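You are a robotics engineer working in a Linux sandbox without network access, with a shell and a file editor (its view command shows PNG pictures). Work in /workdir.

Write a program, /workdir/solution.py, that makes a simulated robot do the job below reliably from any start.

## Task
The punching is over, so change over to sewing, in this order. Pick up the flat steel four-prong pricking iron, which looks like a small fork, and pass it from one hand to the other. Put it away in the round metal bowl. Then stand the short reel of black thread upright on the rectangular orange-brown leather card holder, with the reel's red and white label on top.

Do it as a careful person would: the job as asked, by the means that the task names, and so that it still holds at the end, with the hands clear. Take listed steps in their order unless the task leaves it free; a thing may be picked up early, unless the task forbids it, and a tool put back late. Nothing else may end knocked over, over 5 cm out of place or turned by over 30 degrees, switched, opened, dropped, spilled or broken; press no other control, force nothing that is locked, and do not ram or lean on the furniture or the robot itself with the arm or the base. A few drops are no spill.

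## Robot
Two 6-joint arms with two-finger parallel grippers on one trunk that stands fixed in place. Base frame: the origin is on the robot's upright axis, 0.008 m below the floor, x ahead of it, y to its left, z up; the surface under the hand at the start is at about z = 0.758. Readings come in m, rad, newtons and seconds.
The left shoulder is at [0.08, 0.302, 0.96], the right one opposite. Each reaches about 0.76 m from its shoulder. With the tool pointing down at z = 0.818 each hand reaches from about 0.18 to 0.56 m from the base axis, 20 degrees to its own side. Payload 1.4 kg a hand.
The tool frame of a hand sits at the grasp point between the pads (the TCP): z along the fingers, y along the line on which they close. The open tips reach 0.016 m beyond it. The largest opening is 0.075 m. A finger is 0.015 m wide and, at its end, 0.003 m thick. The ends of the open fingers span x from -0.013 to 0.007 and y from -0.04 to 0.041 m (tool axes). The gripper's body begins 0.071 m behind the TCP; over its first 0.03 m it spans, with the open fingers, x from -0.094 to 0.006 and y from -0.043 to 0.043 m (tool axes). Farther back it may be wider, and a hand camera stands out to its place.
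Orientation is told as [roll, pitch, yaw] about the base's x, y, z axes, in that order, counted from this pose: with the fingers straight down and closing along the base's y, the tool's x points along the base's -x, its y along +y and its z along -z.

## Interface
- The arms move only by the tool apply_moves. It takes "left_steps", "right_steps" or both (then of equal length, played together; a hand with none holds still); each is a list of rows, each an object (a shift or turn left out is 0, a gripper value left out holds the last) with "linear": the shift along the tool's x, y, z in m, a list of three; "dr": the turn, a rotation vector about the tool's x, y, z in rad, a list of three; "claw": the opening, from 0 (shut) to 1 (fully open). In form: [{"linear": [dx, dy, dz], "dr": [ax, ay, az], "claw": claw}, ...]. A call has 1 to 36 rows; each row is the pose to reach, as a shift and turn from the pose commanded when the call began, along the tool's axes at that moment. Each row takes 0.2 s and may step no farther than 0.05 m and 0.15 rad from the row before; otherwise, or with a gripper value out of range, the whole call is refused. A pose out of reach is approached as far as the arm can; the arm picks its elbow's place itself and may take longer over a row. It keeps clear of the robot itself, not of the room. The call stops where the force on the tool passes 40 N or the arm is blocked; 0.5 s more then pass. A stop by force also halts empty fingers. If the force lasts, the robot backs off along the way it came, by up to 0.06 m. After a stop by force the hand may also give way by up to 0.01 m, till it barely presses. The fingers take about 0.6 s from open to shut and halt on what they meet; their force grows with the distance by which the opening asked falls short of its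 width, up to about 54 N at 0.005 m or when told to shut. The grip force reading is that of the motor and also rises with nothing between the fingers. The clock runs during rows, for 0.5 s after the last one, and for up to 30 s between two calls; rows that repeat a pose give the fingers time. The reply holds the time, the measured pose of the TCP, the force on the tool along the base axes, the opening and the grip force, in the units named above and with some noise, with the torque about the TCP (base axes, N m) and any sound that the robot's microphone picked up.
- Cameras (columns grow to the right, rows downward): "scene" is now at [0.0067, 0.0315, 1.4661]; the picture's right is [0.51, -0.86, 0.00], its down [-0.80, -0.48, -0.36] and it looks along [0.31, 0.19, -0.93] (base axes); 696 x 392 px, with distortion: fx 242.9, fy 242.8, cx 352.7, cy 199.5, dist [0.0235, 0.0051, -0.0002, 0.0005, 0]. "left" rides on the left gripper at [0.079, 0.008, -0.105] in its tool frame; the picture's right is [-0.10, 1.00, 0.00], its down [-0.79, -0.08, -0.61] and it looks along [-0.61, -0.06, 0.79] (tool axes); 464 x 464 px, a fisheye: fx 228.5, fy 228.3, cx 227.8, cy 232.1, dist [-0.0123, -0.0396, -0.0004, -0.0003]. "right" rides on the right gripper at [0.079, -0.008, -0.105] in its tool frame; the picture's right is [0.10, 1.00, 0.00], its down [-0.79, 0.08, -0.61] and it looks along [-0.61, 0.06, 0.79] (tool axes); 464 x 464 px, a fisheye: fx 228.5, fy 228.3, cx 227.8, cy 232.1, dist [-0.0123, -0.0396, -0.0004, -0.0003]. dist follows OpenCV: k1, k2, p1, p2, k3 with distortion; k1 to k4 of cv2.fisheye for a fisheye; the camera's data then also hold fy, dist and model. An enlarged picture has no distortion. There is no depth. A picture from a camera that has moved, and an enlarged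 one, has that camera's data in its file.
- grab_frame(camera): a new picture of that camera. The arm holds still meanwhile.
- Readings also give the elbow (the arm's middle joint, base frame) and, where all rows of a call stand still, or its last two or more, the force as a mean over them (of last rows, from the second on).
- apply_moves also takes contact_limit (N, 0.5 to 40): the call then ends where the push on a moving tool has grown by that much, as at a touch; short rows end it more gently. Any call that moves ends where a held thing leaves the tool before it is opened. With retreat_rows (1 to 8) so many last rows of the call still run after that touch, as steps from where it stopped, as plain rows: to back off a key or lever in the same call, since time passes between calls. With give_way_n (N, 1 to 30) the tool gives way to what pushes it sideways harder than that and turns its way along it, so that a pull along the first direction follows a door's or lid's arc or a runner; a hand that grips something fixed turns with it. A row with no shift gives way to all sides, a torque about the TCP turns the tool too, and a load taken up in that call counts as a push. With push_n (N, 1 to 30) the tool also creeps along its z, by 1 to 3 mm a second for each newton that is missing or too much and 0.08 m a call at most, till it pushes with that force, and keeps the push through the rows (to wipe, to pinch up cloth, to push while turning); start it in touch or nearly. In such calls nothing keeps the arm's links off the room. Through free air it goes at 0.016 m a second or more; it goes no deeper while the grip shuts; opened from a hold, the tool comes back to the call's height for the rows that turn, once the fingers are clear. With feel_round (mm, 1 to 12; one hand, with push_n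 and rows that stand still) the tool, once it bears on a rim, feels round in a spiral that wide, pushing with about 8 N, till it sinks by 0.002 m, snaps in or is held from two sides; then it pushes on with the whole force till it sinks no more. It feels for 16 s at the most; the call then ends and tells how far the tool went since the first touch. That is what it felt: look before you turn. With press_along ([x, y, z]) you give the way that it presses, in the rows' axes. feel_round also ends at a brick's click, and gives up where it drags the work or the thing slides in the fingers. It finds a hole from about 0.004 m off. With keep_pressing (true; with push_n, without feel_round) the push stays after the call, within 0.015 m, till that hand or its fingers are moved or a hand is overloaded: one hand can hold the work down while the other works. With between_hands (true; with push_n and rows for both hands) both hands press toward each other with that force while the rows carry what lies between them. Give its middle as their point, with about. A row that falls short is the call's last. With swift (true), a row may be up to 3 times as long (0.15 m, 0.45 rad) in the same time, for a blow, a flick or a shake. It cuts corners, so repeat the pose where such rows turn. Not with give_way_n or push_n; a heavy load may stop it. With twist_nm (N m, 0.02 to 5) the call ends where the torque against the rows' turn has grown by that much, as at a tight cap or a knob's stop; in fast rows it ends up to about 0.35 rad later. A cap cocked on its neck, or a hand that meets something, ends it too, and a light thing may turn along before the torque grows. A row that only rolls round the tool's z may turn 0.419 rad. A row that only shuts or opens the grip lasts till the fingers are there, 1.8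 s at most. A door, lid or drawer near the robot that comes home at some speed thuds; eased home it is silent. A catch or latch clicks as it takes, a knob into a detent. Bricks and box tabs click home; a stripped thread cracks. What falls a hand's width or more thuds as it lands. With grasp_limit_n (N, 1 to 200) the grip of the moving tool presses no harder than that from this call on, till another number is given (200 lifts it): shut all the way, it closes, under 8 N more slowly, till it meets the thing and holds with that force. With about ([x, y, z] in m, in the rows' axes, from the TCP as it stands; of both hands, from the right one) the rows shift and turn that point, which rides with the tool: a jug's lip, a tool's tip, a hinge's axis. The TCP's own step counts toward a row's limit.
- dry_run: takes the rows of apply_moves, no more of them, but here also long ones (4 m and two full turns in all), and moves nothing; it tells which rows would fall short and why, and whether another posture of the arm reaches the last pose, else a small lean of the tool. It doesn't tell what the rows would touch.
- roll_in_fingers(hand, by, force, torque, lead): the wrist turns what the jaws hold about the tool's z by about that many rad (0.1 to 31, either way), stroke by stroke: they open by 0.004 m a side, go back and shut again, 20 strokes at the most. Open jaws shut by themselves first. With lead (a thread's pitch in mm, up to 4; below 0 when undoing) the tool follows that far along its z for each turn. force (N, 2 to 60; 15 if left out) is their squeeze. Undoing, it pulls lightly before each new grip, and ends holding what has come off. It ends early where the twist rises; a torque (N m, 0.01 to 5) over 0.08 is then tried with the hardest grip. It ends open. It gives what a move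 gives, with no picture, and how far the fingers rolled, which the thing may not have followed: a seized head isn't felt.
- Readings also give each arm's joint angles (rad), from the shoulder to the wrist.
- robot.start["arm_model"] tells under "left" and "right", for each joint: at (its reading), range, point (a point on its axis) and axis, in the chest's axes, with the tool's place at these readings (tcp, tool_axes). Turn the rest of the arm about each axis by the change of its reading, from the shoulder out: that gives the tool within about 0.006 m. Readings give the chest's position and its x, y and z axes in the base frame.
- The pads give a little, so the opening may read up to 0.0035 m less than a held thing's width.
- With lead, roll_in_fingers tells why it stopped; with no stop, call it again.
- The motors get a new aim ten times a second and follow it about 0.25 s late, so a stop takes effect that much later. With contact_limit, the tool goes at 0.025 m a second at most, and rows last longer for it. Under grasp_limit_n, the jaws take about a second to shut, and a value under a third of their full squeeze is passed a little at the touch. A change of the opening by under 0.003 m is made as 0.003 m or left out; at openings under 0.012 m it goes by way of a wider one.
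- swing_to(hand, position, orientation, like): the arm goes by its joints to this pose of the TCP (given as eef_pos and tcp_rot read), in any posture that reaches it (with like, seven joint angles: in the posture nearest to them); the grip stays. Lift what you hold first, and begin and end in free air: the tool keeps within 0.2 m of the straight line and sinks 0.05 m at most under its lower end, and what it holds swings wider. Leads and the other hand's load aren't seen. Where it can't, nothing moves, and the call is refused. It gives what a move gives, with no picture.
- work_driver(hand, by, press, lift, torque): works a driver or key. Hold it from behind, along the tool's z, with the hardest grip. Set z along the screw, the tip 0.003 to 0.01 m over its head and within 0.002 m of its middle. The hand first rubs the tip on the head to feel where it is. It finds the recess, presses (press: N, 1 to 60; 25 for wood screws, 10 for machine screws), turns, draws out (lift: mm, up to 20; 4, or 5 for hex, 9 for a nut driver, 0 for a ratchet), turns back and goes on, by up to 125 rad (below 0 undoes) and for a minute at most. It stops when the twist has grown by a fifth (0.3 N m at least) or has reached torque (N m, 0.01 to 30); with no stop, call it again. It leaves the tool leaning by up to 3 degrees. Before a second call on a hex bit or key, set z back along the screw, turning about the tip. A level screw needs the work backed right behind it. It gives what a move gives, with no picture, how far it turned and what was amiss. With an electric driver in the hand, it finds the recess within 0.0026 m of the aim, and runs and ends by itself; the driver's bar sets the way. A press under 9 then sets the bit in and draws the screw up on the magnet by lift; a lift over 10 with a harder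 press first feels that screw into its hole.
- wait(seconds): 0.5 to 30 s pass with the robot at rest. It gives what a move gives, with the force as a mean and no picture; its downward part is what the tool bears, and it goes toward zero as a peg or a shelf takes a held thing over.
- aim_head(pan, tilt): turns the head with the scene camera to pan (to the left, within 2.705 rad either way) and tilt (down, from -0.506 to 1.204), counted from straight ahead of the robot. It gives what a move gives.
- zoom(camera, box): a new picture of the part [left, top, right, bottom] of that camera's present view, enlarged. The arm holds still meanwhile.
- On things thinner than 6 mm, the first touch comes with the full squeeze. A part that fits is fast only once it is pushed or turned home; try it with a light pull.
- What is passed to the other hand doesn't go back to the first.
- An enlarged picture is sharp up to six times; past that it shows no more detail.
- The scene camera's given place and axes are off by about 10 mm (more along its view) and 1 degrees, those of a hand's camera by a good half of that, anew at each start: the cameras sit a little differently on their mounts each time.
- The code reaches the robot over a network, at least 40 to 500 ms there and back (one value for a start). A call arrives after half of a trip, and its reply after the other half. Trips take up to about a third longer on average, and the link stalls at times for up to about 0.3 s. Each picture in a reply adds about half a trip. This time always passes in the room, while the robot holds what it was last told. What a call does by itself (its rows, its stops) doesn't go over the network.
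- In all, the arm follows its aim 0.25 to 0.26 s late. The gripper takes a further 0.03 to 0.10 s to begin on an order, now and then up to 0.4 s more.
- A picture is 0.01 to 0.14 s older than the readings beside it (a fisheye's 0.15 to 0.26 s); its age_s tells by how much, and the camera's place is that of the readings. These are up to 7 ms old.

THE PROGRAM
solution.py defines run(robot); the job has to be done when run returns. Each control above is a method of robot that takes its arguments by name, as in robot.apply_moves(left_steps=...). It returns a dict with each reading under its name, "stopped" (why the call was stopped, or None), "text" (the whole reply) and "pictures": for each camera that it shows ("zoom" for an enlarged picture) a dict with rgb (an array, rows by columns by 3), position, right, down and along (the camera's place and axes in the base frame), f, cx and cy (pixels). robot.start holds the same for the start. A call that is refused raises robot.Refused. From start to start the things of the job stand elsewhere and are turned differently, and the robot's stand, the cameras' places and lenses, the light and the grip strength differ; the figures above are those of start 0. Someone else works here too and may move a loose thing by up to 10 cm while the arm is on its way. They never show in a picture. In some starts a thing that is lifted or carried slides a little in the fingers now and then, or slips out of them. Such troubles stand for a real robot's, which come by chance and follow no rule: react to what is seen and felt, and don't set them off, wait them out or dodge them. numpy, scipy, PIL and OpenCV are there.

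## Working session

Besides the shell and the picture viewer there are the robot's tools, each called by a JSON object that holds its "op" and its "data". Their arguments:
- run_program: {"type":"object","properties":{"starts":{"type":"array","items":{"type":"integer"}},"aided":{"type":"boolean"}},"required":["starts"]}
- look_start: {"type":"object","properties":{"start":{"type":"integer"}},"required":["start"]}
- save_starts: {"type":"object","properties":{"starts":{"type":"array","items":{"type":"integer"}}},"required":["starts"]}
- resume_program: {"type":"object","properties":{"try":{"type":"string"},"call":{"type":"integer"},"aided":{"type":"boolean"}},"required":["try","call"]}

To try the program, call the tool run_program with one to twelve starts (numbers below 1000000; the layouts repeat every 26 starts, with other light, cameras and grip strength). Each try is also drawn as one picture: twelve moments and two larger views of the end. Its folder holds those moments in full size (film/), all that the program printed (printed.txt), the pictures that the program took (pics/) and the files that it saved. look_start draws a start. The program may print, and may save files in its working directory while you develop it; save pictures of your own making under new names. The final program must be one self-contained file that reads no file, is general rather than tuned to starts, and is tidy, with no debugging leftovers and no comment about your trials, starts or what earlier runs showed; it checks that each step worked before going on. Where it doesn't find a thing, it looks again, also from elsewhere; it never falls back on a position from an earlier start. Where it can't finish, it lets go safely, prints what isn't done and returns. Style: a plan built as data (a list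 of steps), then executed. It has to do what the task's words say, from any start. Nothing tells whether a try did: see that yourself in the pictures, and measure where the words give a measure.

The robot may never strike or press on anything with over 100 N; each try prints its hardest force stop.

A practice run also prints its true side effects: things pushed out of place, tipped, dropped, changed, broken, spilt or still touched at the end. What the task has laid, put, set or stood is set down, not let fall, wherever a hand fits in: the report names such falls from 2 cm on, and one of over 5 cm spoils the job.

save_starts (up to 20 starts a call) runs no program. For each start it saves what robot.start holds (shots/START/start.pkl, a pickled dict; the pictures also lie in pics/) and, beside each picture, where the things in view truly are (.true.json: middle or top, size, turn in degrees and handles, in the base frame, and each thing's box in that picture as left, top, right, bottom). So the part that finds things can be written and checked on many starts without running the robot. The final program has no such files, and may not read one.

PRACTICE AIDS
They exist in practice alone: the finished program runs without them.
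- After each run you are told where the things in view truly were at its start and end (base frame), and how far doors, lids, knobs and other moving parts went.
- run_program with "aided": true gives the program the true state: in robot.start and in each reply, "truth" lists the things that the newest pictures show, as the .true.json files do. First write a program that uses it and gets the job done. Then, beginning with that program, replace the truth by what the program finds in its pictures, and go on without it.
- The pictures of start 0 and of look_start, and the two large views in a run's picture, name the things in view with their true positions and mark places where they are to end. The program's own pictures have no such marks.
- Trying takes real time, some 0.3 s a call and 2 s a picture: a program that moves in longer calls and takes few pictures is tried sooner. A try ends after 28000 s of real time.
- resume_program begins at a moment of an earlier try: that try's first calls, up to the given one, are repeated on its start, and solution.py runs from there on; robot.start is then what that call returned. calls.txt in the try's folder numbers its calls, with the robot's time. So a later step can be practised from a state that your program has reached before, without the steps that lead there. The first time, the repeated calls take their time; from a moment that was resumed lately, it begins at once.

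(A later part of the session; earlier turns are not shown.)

```bash
cd /workdir && cat src/b_see.py
```

```text
# ---------------------------------------------------------------- seeing the things

IRON_LENGTH, IRON_THICKNESS = 0.105, 0.0045
IRON_OUTLINE = ([0.0, 0.074, 0.083, IRON_LENGTH], [0.008, 0.0075, 0.014, 0.014])  # width along it, from the butt
IRON_PROFILE = ([0.0, 0.087, 0.096, IRON_LENGTH], [IRON_THICKNESS, IRON_THICKNESS, 0.002, 0.001])  # and thickness
BOWL_RADIUS, BOWL_HEIGHT = 0.0568, 0.041
REEL_RADIUS, REEL_HEIGHT, LABEL_RADIUS = 0.017, 0.030, 0.0165
THREAD_RADIUS, FLANGE_THICKNESS = 0.0135, 0.0028
HOLDER_HALF, HOLDER_HEIGHT = np.array([0.0525, 0.038]), 0.003

# point: the middle of the thing's top. axis: toward the iron's prongs or the reel's label; the holder's long side.
Sighting = namedtuple("Sighting", "point axis score")


def hand_parts(opening):
    """Points on the two fingers, the gripper's body and its camera, in the tool's frame."""
    parts = [np.array([[x, side * (opening / 2 + y), FINGER_END - back]
                       for back in np.linspace(0.0, 0.08, 9)
                       for x in (FINGER_FRONT, -0.003 - back)
                       for y in (0.0, 0.003 + 0.35 * back)]) for side in (-1, 1)]
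    body = itertools.product(np.linspace(-0.094, 0.006, 5), np.linspace(-0.05, 0.05, 5), (-0.066, -0.1, -0.15))
    camera = itertools.product((0.06, 0.079, 0.098), (-0.024, 0.0, 0.024), (-0.086, -0.105, -0.124))
    return parts + [np.array(list(body)), np.array(list(camera))]


def silhouette(view, points, margin=0.0):
    """The pixels that a convex body covers in a view; the margin is an angle."""
    hull = cv2.convexHull(np.round(view.project(points)).astype(np.int32))
    mask = cv2.fillConvexPoly(np.zeros_like(view.clear), hull, 1)
    return cv2.polylines(mask, [hull], True, 1, max(1, int(2 * margin * view.focal[0]))) > 0


class Chart:
    """A view redrawn square-on to a plane, so that what lies in the plane has its true shape and size."""

    def __init__(self, view, centre, half, step, axes=np.eye(3)):
        self.view, self.step, self.axes = view, step, axes
        half = np.broadcast_to(half, 2)
        self.corner = centre - axes[:, :2] @ half
        cells = np.stack(np.meshgrid(*(np.arange(int(2 * h / step)) for h in half)), axis=-1)
        pixels = view.project(self.world(cells)).astype(np.float32)
        self.rgb = cv2.remap(view.rgb, pixels, None, cv2.INTER_LINEAR,
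                             borderMode=cv2.BORDER_REPLICATE).astype(np.float32)
        self.clear = cv2.remap(view.clear, pixels, None, cv2.INTER_NEAREST)

    def world(self, cells):
        return self.corner + (np.asarray(cells) * self.step) @ self.axes[:, :2].T

    def disc(self, width):
        return cv2.getStructuringElement(cv2.MORPH_ELLIPSE, (int(width / self.step) | 1,) * 2)

    def in_sight(self, cells):
        """Which of these cells lie well away from all that is hidden."""
        inner = cv2.erode(self.clear, np.ones((5, 5), np.uint8), borderValue=0)
        return sample(inner, cells) > 0.5

    def outlines(self, strength, levels, smallest):
        """Outlines of the patches in which strength passes each level."""
        for level in levels:
            mask = (strength > level).astype(np.uint8) & self.clear
            for outline in cv2.findContours(mask, cv2.RETR_EXTERNAL, cv2.CHAIN_APPROX_NONE)[0]:
                if len(outline) > 8 and max(cv2.boundingRect(outline)[2:]) * self.step > smallest:
                    yield outline[:, 0].astype(np.float32)


def sample(image, cells):
    cells = np.asarray(cells, np.float32)
    values = cv2.remap(image.astype(np.float32), cells.reshape(-1, cells.shape[-2], 2), None, cv2.INTER_LINEAR,
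                       borderMode=cv2.BORDER_REPLICATE)
    return values.reshape(cells.shape[:-1] + image.shape[2:])


def blurred(image, sigma):
    return cv2.GaussianBlur(image, (0, 0), sigma)


def bell(deviation, spread):
    return np.exp(-0.5 * (deviation / spread) ** 2) / spread


def extent(outline):
    """Middle, long direction, length and width of the tightest box round an outline."""
    middle, (a, b), angle = cv2.minAreaRect(outline)
    return np.array(middle), heading(np.radians(angle if a > b else angle + 90))[:2], max(a, b) + 1, min(a, b) + 1


def falling_edges(chart, strength, cells, outward, span):
    """Near each cell, where strength falls most steeply along its outward direction: places and drops."""
    offsets = np.arange(-span / chart.step, span / chart.step, 0.25)
    lines = cells[:, None] + offsets[None, :, None] * outward[:, None]
    drops = sample(strength, lines - outward[:, None]) - sample(strength, lines + outward[:, None])
    best = np.abs(offsets - offsets[drops.argmax(axis=1), None]) < 3
    weights = best * np.maximum(drops - 0.5 * drops.max(axis=1, keepdims=True), 1e-9)
    return cells + outward * ((weights @ offsets) / weights.sum(axis=1))[:, None], drops.max(axis=1)


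def fit_shape(chart, edge, outside, middle, yaw=0.0):
    """Place a nearly level shape of known size so that its edge is seen at these cells.

    outside gives the distance of points beyond the shape's edge. The score is the share of cells that agree.
    """
    eye = chart.view.origin
    rays = unit(chart.world(edge) - eye)
    guess = chart.world(middle)

    def farther(x):
        return np.linalg.norm(x[:3] - eye) / np.linalg.norm(guess - eye)

    def misses(x):
        axes = turn("zyx", x[3:])
        hits = eye + rays * (((x[:3] - eye) @ axes[:, 2]) / (rays @ axes[:, 2]))[:, None]
        return outside((hits - x[:3]) @ axes[:, :2]) / farther(x)

    def residuals(x):
        softened = 0.0015 * np.arcsinh(misses(x) / 0.0015)
        return np.concatenate([softened / (0.00015 * np.sqrt(len(rays))), x[4:] / 0.06, [(x[2] - guess[2]) / 0.02]])

    x = least_squares(residuals, [*guess, yaw, 0.0, 0.0], x_scale=[0.01] * 3 + [0.1] * 3).x
    return Sighting(x[:3], heading(x[3]), np.mean(np.abs(misses(x)) < 0.002) * (0.72 < farther(x) < 1.35))


def ring(count):
    angles = np.linspace(0, 2 * np.pi, count, endpoint=False)
    return np.column_stack([np.cos(angles), np.sin(angles)])


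def best_of(sightings, least):
    return max((s for s in sightings if s.score >= least), key=lambda s: s.score, default=None)


def steel_bars(chart):
    """Thin, pale, straight patches: their two end cells, and the picture of how they stand out.

    A patch that runs on into a pale block is the handle of another tool, and is left out.
    """
    pale = blurred(chart.rgb.min(axis=2), 0.6)
    relief = cv2.morphologyEx(pale, cv2.MORPH_TOPHAT, chart.disc(0.021))
    block = np.array(list(itertools.product((0.004, 0.008, 0.012, 0.016), (-0.014, -0.007, 0.007, 0.014))))

    def runs_on(end, way):
        cells = end + block @ [way, [-way[1], way[0]]] / chart.step
        beyond = sample(pale, cells)[sample(chart.clear, cells) > 0.5]
        level = sample(pale - 0.45 * relief, end - np.outer(np.arange(0.005, 0.025, 0.003), way) / chart.step).mean()
        return len(beyond) > 3 and np.median(beyond) > level

    for outline in chart.outlines(relief, (14, 22, 34, 50, 75, 110), 0.02):
        middle, _, length, width = extent(outline)
        if width * chart.step < 0.026 and length > 3 * width:
            along = cv2.fitLine(outline, cv2.DIST_L2, 0, 0.01, 0.01)[:2, 0]
            middle = outline.mean(axis=0)
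            places = (outline - middle) @ along
            ends = middle + np.outer([places.min() - 0.5, places.max() + 0.5], along)
            if not (runs_on(ends[0], -along) or runs_on(ends[1], along)):
                yield ends, relief


def iron_likeness(chart, relief, butt, prongs):
    """Correlation of the picture with the iron, flat or on its edge, laid between two cells.

    What is faint, or looks more like a plain round stick, is marked down.
    """
    along, across = np.meshgrid(np.arange(-0.012, IRON_LENGTH + 0.012, 0.001), np.arange(-0.014, 0.0145, 0.001))
    way = (prongs - butt) / IRON_LENGTH
    sideways = np.array([-way[1], way[0]])
    cells = butt + along[..., None] * way + across[..., None] * sideways
    seen = sample(chart.clear, cells) > 0.5
    if seen.mean() < 0.35:
        return 0.0
    levels = sample(relief, cells)[seen]
    sight = (chart.world((butt + prongs) / 2) - chart.view.origin) @ chart.axes
    slant = abs(unit(sideways) @ sight[:2] / sight[2])
    wide, thick = np.interp(along, *IRON_OUTLINE), np.interp(along, *IRON_PROFILE)
    solid = 1.0 * (np.abs(along - IRON_LENGTH / 2) < IRON_LENGTH / 2)
    pronged = solid * np.where(along > IRON_LENGTH - 0.009, 0.65, 1.0)

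    def match(width, shade):
        inside = shade * np.clip((width / 2 - np.abs(across)) / 0.001 + 0.5, 0, 1)
        return np.corrcoef(blurred(inside, 0.8)[seen], np.sqrt(levels + 10))[0, 1]

    best = max(match(wide + 0.5 * slant * thick, pronged), match(thick + slant * wide, pronged))
    faintness = max(1 - np.quantile(levels, 0.92) / 50, 0)
    return best - 0.4 * faintness - 4 * max(match(0.011 * np.hypot(1, slant), solid) - best, 0)


def find_iron(view, near, half, axes=np.eye(3), by_size=True):
    """The iron, lying in a plane through near; by_size takes its distance from its length, if both ends show."""
    chart = Chart(view, near, half, 0.001, axes)
    sightings = []
    for ends, relief in steel_bars(chart):
        along = unit(ends[1] - ends[0])
        scale = IRON_LENGTH / (np.linalg.norm(ends[1] - ends[0]) * chart.step)
        shown = chart.in_sight(ends)
        if not shown.any() or not 0.8 < scale < (1.25 if shown.all() else 2.6):
            continue
        if not shown.all():
            whole = along * IRON_LENGTH / chart.step
            ends = np.array([ends[0], ends[0] + whole] if shown[0] else [ends[1] - whole, ends[1]])
        point = chart.world(ends.mean(axis=0))
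        if shown.all() and by_size:
            point = view.origin + scale * (point - view.origin)
        for butt, prongs in (ends, ends[::-1]):
            sightings.append(Sighting(point, unit(chart.world(prongs) - chart.world(butt)),
                                      iron_likeness(chart, relief, butt, prongs) - 0.06 * (not shown.all())))
    return best_of(sightings, 0.8)


def facing(sight, way):
    """Axes of the plane square to a line of sight, the first as near to a given way as can be."""
    across = unit(np.cross(sight, way))
    return np.column_stack([np.cross(across, unit(sight)), across, unit(sight)])


def find_held_iron(view, corners, within):
    """Match the free part of a held iron, given as cross-sections from its end inward, with the picture.

    Gives the shift across the line of sight from where its middle is believed to be to where it is seen.
    """
    middle = corners.mean(axis=(0, 1))
    axes = facing(middle - view.origin, corners[-1].mean(axis=0) - middle)
    local = (corners - view.origin) @ axes
    flat = local[..., :2] / local[..., 2:] * np.linalg.norm(middle - view.origin)
    step, low = 0.0005, flat.min(axis=(0, 1)) - [0.008, 0.005]
    shape = np.zeros(((np.array([flat[-1, :, 0].min(), -low[1]]) - low) / step).astype(int)[::-1], np.float32)
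    for pair in zip(flat, flat[1:]):
        cv2.fillConvexPoly(shape, cv2.convexHull(np.round((np.vstack(pair) - low) / step).astype(np.int32)), 1.0)
    sightings = []
    for angle in np.arange(-0.4, 0.41, 0.04):
        chart = Chart(view, middle, within - low, step, axes @ turn("z", angle))
        relief = cv2.morphologyEx(blurred(chart.rgb.min(axis=2), 1.0), cv2.MORPH_TOPHAT, chart.disc(0.018))
        match = cv2.matchTemplate(np.sqrt(relief + 10), blurred(shape, 1.5), cv2.TM_CCOEFF_NORMED)
        _, score, _, place = cv2.minMaxLoc(match)
        sightings.append(Sighting(chart.world(place - low / step) - middle, chart.axes[:, 0], score))
    return best_of(sightings, 0.7)


def find_fingers(before, after, fingers, iron, plane):
    """How far, within a plane, two fingers that have come into view are from their believed points.

    The first finger passes in front of the iron, which is given as cross-sections, the second behind it.
    """
    earlier, later = (np.log(blurred(view.rgb.mean(axis=2), 1.0) + 10) for view in (before, after))
    change = later - earlier - np.median((later - earlier)[after.clear > 0])
    on_iron = np.any([silhouette(after, np.vstack(pair)) for pair in zip(iron, iron[1:])], axis=0)
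    pads = np.mean([finger[0] for finger in fingers], axis=0) - [0.008, 0.012] @ plane
    window = silhouette(after, pads + 0.04 * ring(16) @ plane) & (after.clear > 0)
    grey = np.median(later[silhouette(after, fingers[0]) & (after.clear > 0)])
    as_finger = bell(later - grey, 0.25)
    as_background = 0.5 * bell(change, 0.06) + 0.5 * bell(change + 0.15, 0.15) + 0.02  # unchanged, or shaded
    evidence = window * np.clip(np.log(as_finger / as_background + 1e-6), -3, 3)

    def fit(shift):
        near, far = (silhouette(after, finger + shift) for finger in fingers)
        return evidence[near | far & ~on_iron].sum() - 1e6 * shift @ shift

    best = np.zeros(3)
    for steps in (np.arange(-0.024, 0.025, 0.003), np.arange(-0.003, 0.0031, 0.001)):
        best = max(best + np.array(list(itertools.product(steps, steps))) @ plane, key=fit)
    return best


def find_bowl(view, near, half):
    """The bowl's rim: a grey disc that is lighter than the table round it."""
    chart = Chart(view, near, half, 0.002)
    light = np.log(blurred(chart.rgb.min(axis=2), 0.8) + 12)
    slope = np.stack(np.gradient(light)[::-1], axis=-1)
    slope *= chart.clear[..., None] / (np.linalg.norm(slope, axis=-1, keepdims=True) + 0.04)
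    grid = np.stack(np.meshgrid(*[np.arange(-40.0, 41.0)] * 2), axis=-1)
    distance = np.maximum(np.linalg.norm(grid, axis=-1), 1.0)
    radii = BOWL_RADIUS / chart.step * np.linspace(0.84, 1.16, 9)
    votes = []
    for radius in radii:
        band = np.exp(-0.5 * (distance - radius) ** 2)
        votes.append(sum(cv2.filter2D(slope[..., k], -1, -grid[..., k] / distance * band / band.sum(),
                                      borderType=cv2.BORDER_CONSTANT) for k in (0, 1)))
    peak, size = np.max(votes, axis=0), radii[np.argmax(votes, axis=0)]
    sightings, outward = [], ring(120)
    for row, column in np.argwhere((peak > 0.2) & (peak == cv2.dilate(peak, np.ones((21, 21))))):
        close = Chart(view, chart.world([column, row]), 0.085, 0.0007)
        middle, radius = np.full(2, 0.085 / close.step), size[row, column] * chart.step / close.step
        inner, outer = (np.median(sample(close.rgb, middle + k * radius * outward), axis=0) for k in (0.8, 1.15))
        if inner.min() < 0.6 * inner.max() or inner.mean() < 1.1 * outer.mean():
            continue
        light = np.log(blurred(close.rgb.min(axis=2), 1.0) + 40)
        edge, _ = falling_edges(close, light, middle + radius * outward, outward, 0.006)
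        edge = edge[close.in_sight(edge)]
        if len(edge) > 60:
            fit = fit_shape(close, edge, lambda p: np.linalg.norm(p, axis=1) - BOWL_RADIUS, middle)
            sightings.append(fit._replace(score=fit.score * peak[row, column] * len(outward) / len(edge)))
    return best_of(sightings, 0.25)


def bar_in_bowl(view, rim):
    """How much the brightest straight bar inside the bowl stands out from both its sides."""
    chart = Chart(view, rim, BOWL_RADIUS, 0.001)
    light, middle = np.log(blurred(chart.rgb.mean(axis=2), 0.8) + 10), BOWL_RADIUS / chart.step
    grid = np.stack(np.meshgrid(*[np.arange(-50.0, 51.0)] * 2), axis=-1)
    ridges = []
    for angle in np.arange(0.0, np.pi, 0.08):
        cells = middle + grid @ turn("z", angle)[:2, :2]
        usable = (np.linalg.norm(grid, axis=-1) < 52) & (sample(chart.clear, cells) > 0.5)
        turned = np.where(usable, sample(light, cells), np.nan)
        ridge = np.nan_to_num(turned[7:-7] - np.maximum(turned[:-14], turned[14:]))
        ridges.append(np.quantile(sliding_window_view(ridge, 41, axis=1)[:, ::4], 0.25, axis=-1).max())
    return max(ridges)


def redness(rgb):
    red, green, blue = np.moveaxis(rgb, -1, 0)
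    return (red - green - 1.5 * np.maximum(green - blue, 0)) / (red + 40)


def find_reel(view, near, half):
    """The label on top of the reel: a red ring with a white middle."""
    chart = Chart(view, near, half, 0.0004 if np.max(half) < 0.08 else 0.001)
    red = blurred(redness(chart.rgb), 0.0006 / chart.step)
    sightings, outward = [], ring(72)
    for outline in chart.outlines(red, (0.15, 0.25, 0.38), 0.022):
        middle, _, length, width = extent(outline)
        if not (0.024 < width * chart.step and length * chart.step < 0.047):
            continue
        radius = (length + width) / 4
        core, band = (middle + k * radius * outward for k in (0.45, 0.85))
        whiter = np.median(sample(chart.rgb[..., 1], core)) / (np.median(sample(chart.rgb[..., 1], band)) + 1)
        edge, drops = falling_edges(chart, red, middle + radius * outward, outward, 0.004)
        edge = edge[chart.in_sight(edge) & (drops > 0.3 * np.median(drops))]
        if whiter > 1.12 and len(edge) > 36:
            label = fit_shape(chart, edge, lambda p: np.linalg.norm(p, axis=1) - LABEL_RADIUS, middle)
            sightings.append(label._replace(axis=UP))
    return best_of(sightings, 0.8)


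def match_reel(view, middle, within, axes, scales):
    """Match drawings of the reel's pale flanges, at several axes and distances, with the picture near a point."""
    sight, step, size = middle - view.origin, 0.0008, 76
    chart = Chart(view, middle, within + size * step / 2, step, facing(sight, view.axes[:, 0]))
    light = np.sqrt(chart.rgb.min(axis=2) + 1.5 * np.maximum(redness(chart.rgb), 0) * chart.rgb[..., 0] + 10)
    sightings, end = [], REEL_HEIGHT / 2
    for axis, scale in itertools.product(axes, scales):
        drawing, rim = np.zeros((size, size), np.uint8), ring(24) @ facing(axis, sight).T[:2]
        nearer = -axis * np.sign(axis @ sight)
        for span, radius, shade in (((-end, FLANGE_THICKNESS - end), REEL_RADIUS, 255),
                                    ((FLANGE_THICKNESS - end, end), THREAD_RADIUS, 40),
                                    ((end - FLANGE_THICKNESS, end), REEL_RADIUS, 255)):
            local = np.vstack([scale * sight + place * nearer + radius * rim for place in span]) @ chart.axes
            cells = local[:, :2] / local[:, 2:] * np.linalg.norm(sight) / step + size / 2
            cv2.fillConvexPoly(drawing, cv2.convexHull(np.round(16 * cells).astype(np.int32)), shade, shift=4)
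        match = cv2.matchTemplate(light, blurred(drawing.astype(np.float32), 1.2), cv2.TM_CCOEFF_NORMED)
        _, score, _, place = cv2.minMaxLoc(match)
        point = view.origin + scale * (chart.world(np.add(place, size / 2)) - view.origin)
        sightings.append(Sighting(point, nearer, score))
    return best_of(sightings, -1.0)


def find_tipped_reel(view, near, half):
    """The reel on its side or upside down. The end that is in view is either the label or plain."""
    chart, sightings = Chart(view, near - REEL_HEIGHT / 2 * UP, half, 0.002), []
    relief = cv2.morphologyEx(chart.rgb.min(axis=2), cv2.MORPH_TOPHAT, chart.disc(0.045))
    relief = blurred(relief * chart.clear, 0.015 / chart.step)
    for row, column in np.argwhere((relief > 10) & (relief == cv2.dilate(relief, chart.disc(0.04)))):
        axes = [UP, *map(heading, np.arange(0.0, np.pi, 0.2))]
        seen = match_reel(view, chart.world([column, row]), 0.025, axes, (0.87, 1.0, 1.15))
        if seen.score > 0.6:
            axes = [turn("z", angle) @ seen.axis for angle in np.arange(-0.15, 0.16, 0.05)]
            middle, nearer, score = match_reel(view, seen.point, 0.004, axes, np.arange(0.91, 1.1, 0.02))
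            face = Chart(view, middle + REEL_HEIGHT / 2 * nearer, LABEL_RADIUS, 0.001, facing(nearer, np.ones(3)))
            labelled = np.quantile(redness(face.rgb), 0.8) > 0.13
            sightings.append(Sighting(middle + REEL_HEIGHT / 2 * UP, nearer if labelled else -nearer, score))
    return best_of(sightings, 0.75)


def find_holder(view, near, half):
    """The card holder: an orange-brown rectangle, of which a part may be hidden."""
    chart = Chart(view, near, half, 0.001)
    red, green, blue = np.moveaxis(blurred(chart.rgb, 1.0), -1, 0)
    orange = np.minimum(red - green, 2.5 * (green - blue)) / (red + 30)
    orange = cv2.morphologyEx(orange, cv2.MORPH_CLOSE, chart.disc(0.005))
    orange = cv2.morphologyEx(orange, cv2.MORPH_OPEN, chart.disc(0.011))
    sightings = []
    for outline in chart.outlines(orange, (0.16, 0.24, 0.32), 0.05):
        middle, along, length, width = extent(outline)
        covered = cv2.contourArea(outline) * chart.step ** 2 / (4 * HOLDER_HALF.prod())
        if not 0.3 < covered < 1.7 or width * chart.step < 0.035 or length * chart.step > 0.17:
            continue
        sides = ConvexHull(outline).equations
        outermost = (outline @ sides[:, :2].T + sides[:, 2]).max(axis=1) * chart.step > -0.004
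        edge = outline[chart.in_sight(outline) & outermost][::3]
        if len(edge) < 40:
            continue
        for quarter in (0.0, np.pi / 2):
            sightings.append(fit_shape(chart, edge, lambda p: (np.abs(p) - HOLDER_HALF).max(axis=1), middle,
                                       yaw_of(along) + quarter))
    return best_of(sightings, 0.6)


def find_table_edge(view, near):
    """The straight line at which the brown floor gives way to the black table; its axis points onto the table."""
    sightings = []
    for angle in np.arange(-0.3, 0.31, 0.03):
        chart = Chart(view, near, (0.18, 0.3), 0.004, turn("z", angle))
        warmth = np.sqrt(np.maximum(2 * chart.rgb[..., 0] - chart.rgb[..., 2], 0))
        drop = np.quantile(warmth[:, :-3] - warmth[:, 3:], 0.3, axis=0)
        sightings.append(Sighting(chart.world([drop.argmax() + 1.5, len(warmth) / 2]), heading(angle), drop.max()))
    return best_of(sightings, 0.8)


def peaks_from_below(dark):
    """The top pixels of the two largest shapes that rise from a picture's lower edge, from left to right."""
    count, labels = cv2.connectedComponents(cv2.morphologyEx(dark.astype(np.uint8), cv2.MORPH_OPEN, np.ones((4, 4))))
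    shapes = [np.nonzero(labels == k) for k in range(1, count) if (labels[-1] == k).any()]
    return sorted((columns[rows <= rows.min() + 2].mean() - 1, rows.min() - 1.5)
                  for rows, columns in sorted(shapes, key=lambda shape: len(shape[0]))[-2:])


def find_camera_shift(view, pose, opening):
    """How far a hand's camera sits from its told place, from its fingertips seen against something light."""
    grey = blurred(view.rgb.max(axis=2), 1.0)
    tips = carried(pose, np.array([[FINGER_FRONT - 0.0005, side * (opening / 2 + 0.0004), FINGER_END - 0.0003]
                                   for side in (-1, 1)]))
    for level in cv2.threshold(grey, 0, 255, cv2.THRESH_OTSU)[0] * np.array([1.0, 0.75, 0.55, 0.4]):
        peaks = peaks_from_below(grey < level)
        if len(peaks) == 2:
            across = [np.eye(3) - np.outer(ray, ray) for ray in view.rays(peaks)]
            targets = np.concatenate([a @ (tip - view.origin) for a, tip in zip(across, tips)])
            shift, misfit = np.linalg.lstsq(np.vstack(across), targets, rcond=None)[:2]
            if np.linalg.norm(shift) < 0.04 and misfit.sum() < 0.0012 ** 2:
                return view.axes.T @ shift
    return None
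```

```bash
cd /workdir && sed -n 1,420p src/c_job.py
```

```text
# ---------------------------------------------------------------- the job

Kind = namedtuple("Kind", "find height radius")
KINDS = {"iron": Kind(find_iron, IRON_THICKNESS, IRON_LENGTH / 2),
         "bowl": Kind(find_bowl, BOWL_HEIGHT, BOWL_RADIUS),
         "reel": Kind(find_reel, REEL_HEIGHT, REEL_RADIUS),
         "holder": Kind(find_holder, HOLDER_HEIGHT, np.linalg.norm(HOLDER_HALF))}

# What a hand holds: the thing's point and axis in the tool's frame, and the opening at which it was taken.
Load = namedtuple("Load", "hand name point axis width")
Option = namedtuple("Option", "cost pose")

TIP_SEAT = np.array([0.001, 0.0, FINGER_END - IRON_THICKNESS])  # the iron's top, pinched off the table
PAD_SEAT = np.array([-0.003, 0.0, 0.0])  # the middle of the pads
PASS_SEAT = np.array([-0.003, 0.0, 0.003])  # the iron in the hand that takes it over
TURN_SEAT = np.array([-0.003, 0.0, 0.008])  # the middle of a reel that is to be turned over
IN_JAWS = np.array([1.0, 0.0, 1.0])  # shutting the jaws centres a thing between them
IRON_HOLDS = {-0.032: 0.0, 0.010: 0.3, -0.010: 0.5, 0.035: 0.9}  # places from its middle toward the prongs: costs
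IRON_OPENING, PASS_OPENING, BOWL_OPENING, REEL_OPENING = 0.03, 0.04, 0.02, 0.066
HOVER = 0.08
UNFIT = 100.0  # from this cost on, a pose will not do


def cheapest(options):
    return min(options, key=lambda option: option[0])


class Job:
    def __init__(self, robot):
        self.rig = Rig(robot)
        self.table = NOMINAL_TABLE
        self.edge = None  # the table's near edge
        self.things = {}
        self.load = None
        self.taker = None  # the hand that the iron has been passed to
        self.stowed = False
        self.meetings = 0  # tries at passing the iron
        self.offers = 0  # those of them with the present grip

    # ---- room to move

    def clearance(self, pose, opening, ignore=None):
        """How far the gripper's body and camera are over the table, and the whole hand from the bowl and reel."""
        parts = [carried(pose, part) for part in hand_parts(opening)]
        points, room = np.vstack(parts), np.inf
        for name in {"bowl", "reel"} - {ignore}:
            offsets = points - self.things[name].point
            beside = np.linalg.norm(offsets[:, :2], axis=1) - KINDS[name].radius
            room = min(room, np.maximum(beside, offsets[:, 2]).min())
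        return np.vstack(parts[2:])[:, 2].min() - self.table, room

    def strain(self, hand, pose, opening, ignore=None):
        """A cost that grows near the arm's limits and near things."""
        slack = min(self.rig.arms[hand].slack(raised(pose, height)) for height in (0.0, 0.02))
        if slack < 0.03:
            return UNFIT * (2 - slack)
        over, room = self.clearance(pose, opening, ignore)
        return (UNFIT * (over < 0.004 or room < -0.004) + 30 * max(0.3 - slack, 0) ** 2
                + 6000 * max(0.028 - min(over, room), 0) ** 2)

    def easiest(self, hand, options, opening, ignore=None):
        """The best option with its strain added; a hand that is nearly there is not moved without need."""
        now = self.rig.pose(hand)
        there = min(np.linalg.norm(pose.p - now.p) for _, pose in options) < 0.1

        def detour(pose):
            return 4 * max(swing(now, pose) - 0.1, 0) + 20 * max(np.linalg.norm((pose.p - now.p)[:2]) - 0.01, 0)

        return cheapest(Option(cost + self.strain(hand, pose, opening, ignore) + there * detour(pose), pose)
                        for cost, pose in options)

    def crowding(self, spot):
        """A cost for the things that lie near a place on the table, and for the table's edge."""
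        gaps = [np.linalg.norm((thing.point - spot)[:2]) - KINDS[name].radius
                for name, thing in self.things.items() if name != self.load.name]
        if self.edge:
            gaps.append((spot - self.edge.point) @ self.edge.axis - 0.02)
        return sum(200 * max(0.08 - gap, 0) ** 2 for gap in gaps)

    def free_spots(self):
        """Places on the table in front of the robot, each with its cost, the best first."""
        spots = [np.array([x, y, self.table]) for x in np.arange(0.33, 0.5, 0.03) for y in np.arange(-0.2, 0.21, 0.05)]
        return sorted(((spot[0] + abs(spot[1]) + self.crowding(spot), spot) for spot in spots), key=lambda s: s[0])

    def above(self, hand, pose, height):
        """The pose raised, and drawn in as far as the arm's reach asks for."""
        arm, pose = self.rig.arms[hand], raised(pose, height)
        poses = [Pose(pose.p - back * heading(arm.bearing(pose.p)), pose.R) for back in np.arange(0, 0.08, 0.003)]
        return next((p for p in poses if arm.slack(p) > 0.05), pose)

    def rise(self, hand, height=HOVER + FINGER_END):
        pose = self.rig.pose(hand)
        if pose.p[2] < self.table + height - 0.012:
            self.rig.reach({hand: self.above(hand, pose, self.table + height - pose.p[2])}, 0.012, pace=0.7)

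    def back_out(self, hand):
        pose = self.rig.pose(hand)
        self.rig.reach({hand: Pose(carried(pose, np.array([0.0, 0.0, -0.05])), pose.R)}, 0.012, pace=0.6)

    def travel(self, hand, goal):
        """Go to a pose, over the things if it is far."""
        now = self.rig.pose(hand)
        if np.linalg.norm((goal.p - now.p)[:2]) > 0.025 or swing(now, goal) > 0.2:
            self.rise(hand)
        self.rig.reach({hand: goal}, 0.015, pace=0.7 if self.load else 1.0)
        if np.linalg.norm(goal.p - self.rig.pose(hand).p) > 0.04:
            raise OutOfReach(f"the {hand} hand does not get where it is sent")

    def empty_hands(self):
        return [hand for hand in HANDS if not self.load or self.load.hand != hand]

    def park(self):
        """Take the empty hands out to the sides."""
        goals = {hand: Pose(np.array([0.27, 0.43 * SIDE[hand], 0.98]), attitude(0.0)) for hand in self.empty_hands()}
        goals = {hand: goal for hand, goal in goals.items() if np.linalg.norm(goal.p - self.rig.pose(hand).p) > 0.03}
        for hand in goals:
            self.rise(hand)
        if goals:
            self.rig.reach(goals, 0.03)

    # ---- what is held

    def check_load(self):
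        load = self.load
        if load and self.rig.opening(load.hand) < 0.4 * load.width:
            self.load = None
            raise Setback(f"the {load.name} has slipped out of the {load.hand} hand")

    def free_end(self):
        """The way along the held iron toward the camera's side, and how far the fingers sit that way."""
        way = self.load.axis * np.sign(self.load.axis[0])
        return way, (TIP_SEAT - self.load.point) @ way

    def iron_sections(self):
        """Corners of the cross-sections of the held iron, from its free end inward."""
        load, (way, gripped), sections = self.load, self.free_end(), []
        pinched, free = (IRON_OUTLINE, IRON_PROFILE) if load.width > IRON_THICKNESS else (IRON_PROFILE, IRON_OUTLINE)
        for place in np.linspace(IRON_LENGTH / 2, gripped + 0.015, 9):
            along = IRON_LENGTH / 2 + place * way @ load.axis
            wide = np.interp(along, *pinched) * JAW_LINE
            thick = np.interp(along, *free) * np.cross(way, JAW_LINE)
            sections.append([load.point + place * way + a * wide + b * thick
                             for a, b in itertools.product((-0.5, 0.5), repeat=2)])
        return carried(self.rig.pose(load.hand), np.array(sections))

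    def load_points(self):
        """Points round the held thing, in the tool's frame."""
        name, point, axis = self.load[1:4]
        *ends, radius = (-IRON_LENGTH / 2, IRON_LENGTH / 2, 0.007) if name == "iron" else (-REEL_HEIGHT, 0, REEL_RADIUS)
        across = np.array([JAW_LINE, unit(np.cross(axis, JAW_LINE))])
        return np.vstack([point + end * axis + radius * ring(8) @ across for end in np.linspace(*ends, 4)])

    # ---- looking

    def hand_view(self, hand, *held):
        """A hand camera's picture, with what the hand and any held points hide marked."""
        view, pose = self.rig.picture(hand), self.rig.pose(hand)
        rows, columns = np.indices(view.clear.shape)
        view.clear[np.hypot(rows - rows.mean(), columns - columns.mean()) > 0.48 * len(rows)] = 0
        for part in (*hand_parts(self.rig.opening(hand))[:3], *held):
            view.clear[silhouette(view, carried(pose, part), 0.02)] = 0
        return view

    def search(self, name, view, near, half, tipped=False):
        """Look for a thing in a view; the bowl and the reel may hide a part of the iron."""
        if name == "iron":
            for tall in self.things.keys() & {"bowl", "reel"}:
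                view.clear[silhouette(view, self.things[tall].point + KINDS[tall].radius * ring(24) @ np.eye(2, 3))] = 0
        return (find_tipped_reel if tipped else KINDS[name].find)(view, near, half)

    def glance(self, hand, name):
        """Look for a thing with a hand's camera, where it was and round about."""
        view = self.hand_view(hand, self.load_points()) if self.load else self.hand_view(hand)
        kind, tipped = KINDS[name], name == "reel" and self.reel_tipped()
        seen = self.search(name, view, self.things[name].point, kind.radius + 0.15, tipped)
        if seen:
            self.things[name] = seen = self.search(name, view, seen.point, kind.radius + 0.035, tipped) or seen
            self.table = seen.point[2] - kind.height
        return seen

    def lookouts(self):
        """Batches of views of the table, each with the middle of its part: from the head, then from the hands."""
        for pan in (0.0, 0.3, -0.3):
            self.rig.aim_head(pan, 1.05)
            overview, batch = self.rig.picture("scene"), []
            self.edge = self.edge or find_table_edge(overview, np.array([0.3, 0.0, self.table]))
            for y in (-0.15, 0.2):
                middle = np.array([0.47, y + pan / 2, self.table])
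                corners = middle + np.array(list(itertools.product((-0.29, 0.35), (-0.29, 0.29), [0.0])))
                pixels = np.clip(overview.project(corners), 0, overview.rgb.shape[1::-1])
                batch.append((self.rig.enlarged("scene", [*pixels.min(axis=0), *pixels.max(axis=0)]), middle))
            yield batch
        for hand in self.empty_hands():
            for x, y in ((0.36, 0.25), (0.52, 0.25), (0.52, 0.05), (0.36, 0.05))[:2 if self.load else 4]:
                middle = np.array([x, y * SIDE[hand], self.table])
                self.travel(hand, Pose(middle + 0.2 * UP, attitude(self.rig.arms[hand].bearing(middle), 0.55)))
                yield [(self.hand_view(hand), middle)]
            self.park()

    def from_afar(self, name, batch, tipped=False):
        """A thing in distant views, put at its height above the table, since its size tells little there."""
        height, sightings = self.table + KINDS[name].height, []
        for view, middle in batch:
            seen = self.search(name, view, np.array([*middle[:2], height]), 0.29, tipped)
            if seen and abs(seen.point[2] - height) < 0.1:
                sight = seen.point - view.origin
                sightings.append(seen._replace(point=view.origin + sight * (height - view.origin[2]) / sight[2]))
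        return best_of(sightings, 0.0)

    def survey(self, names):
        """Find things anywhere on the table."""
        missing = list(names)
        self.park()
        for batch in self.lookouts():
            for name in list(missing):
                seen = self.from_afar(name, batch) or (name == "reel" and self.from_afar(name, batch, tipped=True))
                if seen:
                    self.things[name] = seen
                    missing.remove(name)
            if not missing:
                return self.park()
        raise Setback("cannot find the " + " or the ".join(missing))

    def look_again(self, hand, name):
        """Find a thing that has gone from the hand's view. Tells whether it is still where it was."""
        earlier = self.things[name].point
        self.rise(hand, 0.14)
        if not self.glance(hand, name):
            self.survey([name])
        return np.linalg.norm((self.things[name].point - earlier)[:2]) < 0.012

    def close_in(self, hand, name, plan, heights):
        """Come down over a thing in stages, looking at each. Gives the planned pose after the last look."""
        for _ in range(5):
            goal = plan().pose
            self.travel(hand, self.above(hand, goal, heights[0]))
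            for stage, height in enumerate((*heights[1:], None)):
                self.check_load()
                if not self.glance(hand, name):
                    if self.look_again(hand, name) and stage:
                        heights = heights[:stage]
                    break
                earlier, (cost, goal) = goal, plan()
                if cost >= UNFIT:
                    raise OutOfReach(f"the {hand} hand has no way to the {name}")
                aside = np.linalg.norm((goal.p - earlier.p)[:2])
                if aside > (0.012 if height is None else 0.025) or swing(earlier, goal) > 0.35:
                    break
                if height is None:
                    return goal
                self.rig.approach(hand, self.above(hand, goal, height), within=0.003)
        raise Setback(f"the hand does not come to rest over the {name}")

    # ---- getting ready

    def calibrate_cameras(self):
        pending = list(HANDS)
        for yaw, lean in ((0.0, 1.2), (-0.4, 1.3), (0.4, 1.3)):
            self.rig.move({hand: Pose(np.array([0.42, 0.33 * SIDE[hand], 1.0]), attitude(yaw * SIDE[hand], lean))
                           for hand in pending})
            self.rig.play({hand: [{"claw": 1.0}] * 2 for hand in pending})
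            for hand in list(pending):
                view = self.rig.enlarged(hand, [140, 100, 320, 280])
                shift = find_camera_shift(view, self.rig.pose(hand), self.rig.opening(hand))
                if shift is not None:
                    self.rig.camera_shift[hand] = self.rig.camera_shift[hand] + shift
                    pending.remove(hand)
            if not pending:
                return

    def find_things(self):
        self.stowed = bool(self.taker) and self.iron_in_bowl()
        if not self.stowed:
            self.survey(["bowl", "reel", "holder", "iron"])

    # ---- the iron

    def iron_grasp(self, hand):
        """Where to pinch the iron; before the pass, its longer end is best left free on the camera's side."""
        iron, options = self.things["iron"], []
        for (place, cost), sense in itertools.product(IRON_HOLDS.items(), (-1, 1)):
            cost += 3.0 * (sense * place < 0 and not self.taker)
            for lean, roll in itertools.product(np.arange(-0.15, 0.6, 0.05), (0.0, -0.12, 0.12)):
                R = attitude(yaw_of(sense * iron.axis), lean, roll)
                pose = placing(TIP_SEAT, iron.point + place * iron.axis, R)
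                options.append(Option(cost + 3 * abs(lean) + 8 * abs(roll), pose))
        return self.easiest(hand, options, IRON_OPENING)

    def touch_down(self, hand, goal):
        """Stand the open fingers on the table on both sides of the iron; the touch tells the table's height."""
        rig = self.rig
        for _ in range(3):
            rig.approach(hand, raised(goal, 0.008 + 0.025 * np.linalg.norm(goal.R[:2, 2])))
            if not rig.lower_to_touch(hand, goal.p[2] - 0.03):
                raise Setback("the fingers do not meet the table")
            pose, meant = rig.pose(hand), self.things["iron"]
            self.table = carried(pose, np.vstack(hand_parts(rig.opening(hand))))[:, 2].min()
            near = np.array([*meant.point[:2], self.table + IRON_THICKNESS])
            iron = find_iron(self.hand_view(hand), near, 0.09, by_size=False)
            if not iron or abs(iron.axis @ meant.axis) < 0.95:
                break
            self.things["iron"] = meant._replace(point=iron.point)
            goal = Pose(goal.p + iron.point - meant.point, goal.R)
            missing = carried(goal, TIP_SEAT) - carried(pose, TIP_SEAT)
            if abs(missing @ iron.axis) < 0.011 and abs(missing @ pose.R[:, 1]) < 0.009:
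                return
            self.rise(hand, 0.04)
        raise Setback("the iron is not between the fingers")

    def pick_iron(self):
        rig, bowl = self.rig, self.things["bowl"].point
        hand = self.taker or min(HANDS, key=lambda giver: self.iron_grasp(giver).cost
                                 + 20 * np.linalg.norm(bowl - rig.arms[OTHER[giver]].base))
        rig.grip(hand, IRON_OPENING)
        self.touch_down(hand, self.close_in(hand, "iron", lambda: self.iron_grasp(hand), (HOVER, 0.03)))
        pose, iron = rig.pose(hand), self.things["iron"]
        width = rig.grip(hand, 0.0, grasp_limit_n=200)
        if not 0.002 < width < 0.016:
            raise Setback("the fingers have missed the iron")
        middle = iron.point - IRON_THICKNESS / 2 * UP
        self.load = Load(hand, "iron", (middle - pose.p) @ pose.R * IN_JAWS, unit(iron.axis @ pose.R * IN_JAWS), width)
        self.offers = 0
        self.rise(hand)

    def look_at_iron(self):
        """See how far the iron has slid along the fingers that pinch its edges."""
        self.check_load()
        load = self.load
        seen = find_held_iron(self.rig.picture(load.hand), self.iron_sections(), 0.02)
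        if seen:
            slide = seen.point @ self.rig.pose(load.hand).R @ load.axis
            self.load = load._replace(point=load.point + slide * load.axis)

    def offered_point(self):
        """The point of the held iron that the other hand is to take, in the holding tool's frame."""
        way, gripped = self.free_end()
        return self.load.point + max(gripped + 0.04, 0.0) * way

    def meeting(self):
        """Poses of the giving and the taking hand, at right angles, and the way in which the taker closes in.

        The table is to be bare under the iron and behind it as the taker sees it. Each new try faces another way.
        """
        giver, way = self.load.hand, self.free_end()[0]
        side, options = -SIDE[giver], []
        frame = attitude((0.0, 0.25, -0.25)[self.meetings % 3], 0.0, 0.7 * side)
        for cost, spot in self.free_spots():
            give = placing(self.offered_point(), spot + 0.09 * UP, frame @ turn("y", np.arctan2(way[2], way[0])))
            take = placing(PASS_SEAT, spot + 0.09 * UP, frame @ turn("x", side * np.pi / 2) @ turn("y", -0.44))
            sight = take.R @ [-0.5, 0.0, 1.0]
            cost += 0.3 * self.crowding(spot - 0.07 * sight / sight[2])
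            cost += self.strain(giver, give, PASS_OPENING) + self.strain(OTHER[giver], take, PASS_OPENING)
            options.append((cost, give, take, -side * frame[:, 1]))
        return cheapest(options)[1:]

    def straddle(self, taker, R, inward):
        """Bring the taker's open fingers round the offered iron, guided by the cameras of both hands.

        Gives how far the iron is, for the taker, from where the giver's readings put it.
        """
        rig, giver = self.rig, self.load.hand
        give, iron, empty = rig.pose(giver), self.iron_sections(), rig.picture(giver)
        target, offset = carried(give, self.offered_point()), np.zeros(3)
        for stage, gap in enumerate((0.035, 0.0, 0.0, 0.0, 0.0)):
            if stage < 2:
                seen = find_held_iron(rig.picture(taker), iron + offset, 0.012 if stage else 0.032)
                if not seen and not stage:
                    raise Setback(f"the {taker} hand does not see the offered iron")
                offset += seen.point if seen else 0.0
            if stage > 0:
                fingers = [carried(rig.pose(taker), part) - offset for part in hand_parts(rig.opening(taker))[:2]]
                offset -= find_fingers(empty, self.hand_view(giver), fingers[::int(SIDE[taker])], iron, R.T[[0, 2]])
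            if stage > 1 and np.linalg.norm(target + offset - carried(rig.pose(taker), PASS_SEAT)) < 0.002 * stage:
                return offset
            goal = placing(PASS_SEAT, target + offset - gap * inward, R)
            rig.approach(taker, goal, unit(goal.p - rig.pose(taker).p))
            self.check_load()
            if np.linalg.norm(rig.pose(giver).p - give.p) > 0.005:
                raise Setback("the hands have brushed each other")
        raise Setback(f"the {taker} hand does not get its fingers round the iron")

    def pass_iron(self):
        rig, giver, taker = self.rig, self.load.hand, OTHER[self.load.hand]
        way, gripped = self.free_end()
        if self.offers == 2 or abs(way[2]) > 0.32 or gripped > 0.003:
            self.let_go()
            raise Setback("the iron needed a better grip and has been set down")
        give, take, inward = self.meeting()
        self.meetings, self.offers = self.meetings + 1, self.offers + 1
        rig.grip(taker, PASS_OPENING)
        self.travel(giver, give)
        self.travel(taker, Pose(take.p - 0.09 * inward, take.R))
        self.look_at_iron()
        offset = self.straddle(taker, take.R, inward)
        width = rig.grip(taker, 0.0, grasp_limit_n=200)
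        if not 0.002 < width < 0.016:
            raise Setback(f"the {taker} hand has missed the iron")
        give, take = rig.pose(giver), rig.pose(taker)
        self.load = Load(taker, "iron", (carried(give, self.load.point) + offset - take.p) @ take.R * IN_JAWS,
                         unit(give.R @ self.load.axis @ take.R * IN_JAWS), width)
        self.taker = taker
        rig.grip(giver, 0.026)
        self.back_out(giver)
        self.park()

    def bowl_pose(self):
        """Where to let the iron go: just clear of the bowl, sloping as it will lie in it."""
        load, rim, options = self.load, self.things["bowl"].point, []
        ahead = self.rig.arms[load.hand].bearing(rim)
        for aside, lean in itertools.product((0.0, -0.3, 0.3, -0.6, 0.6), np.arange(-0.3, 0.75, 0.03)):
            R = attitude(ahead + aside, lean)
            axis = R @ load.axis
            pose = placing(load.point, rim + 0.035 * axis[2] * axis * [1, 1, 0] - 0.003 * UP, R)
            options.append(Option(abs(aside) + abs(lean) + 8 * abs(abs(axis[2]) - 0.26), pose))
        return self.easiest(load.hand, options, BOWL_OPENING, "bowl")

    def stow_iron(self):
        rig, hand = self.rig, self.load.hand
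```

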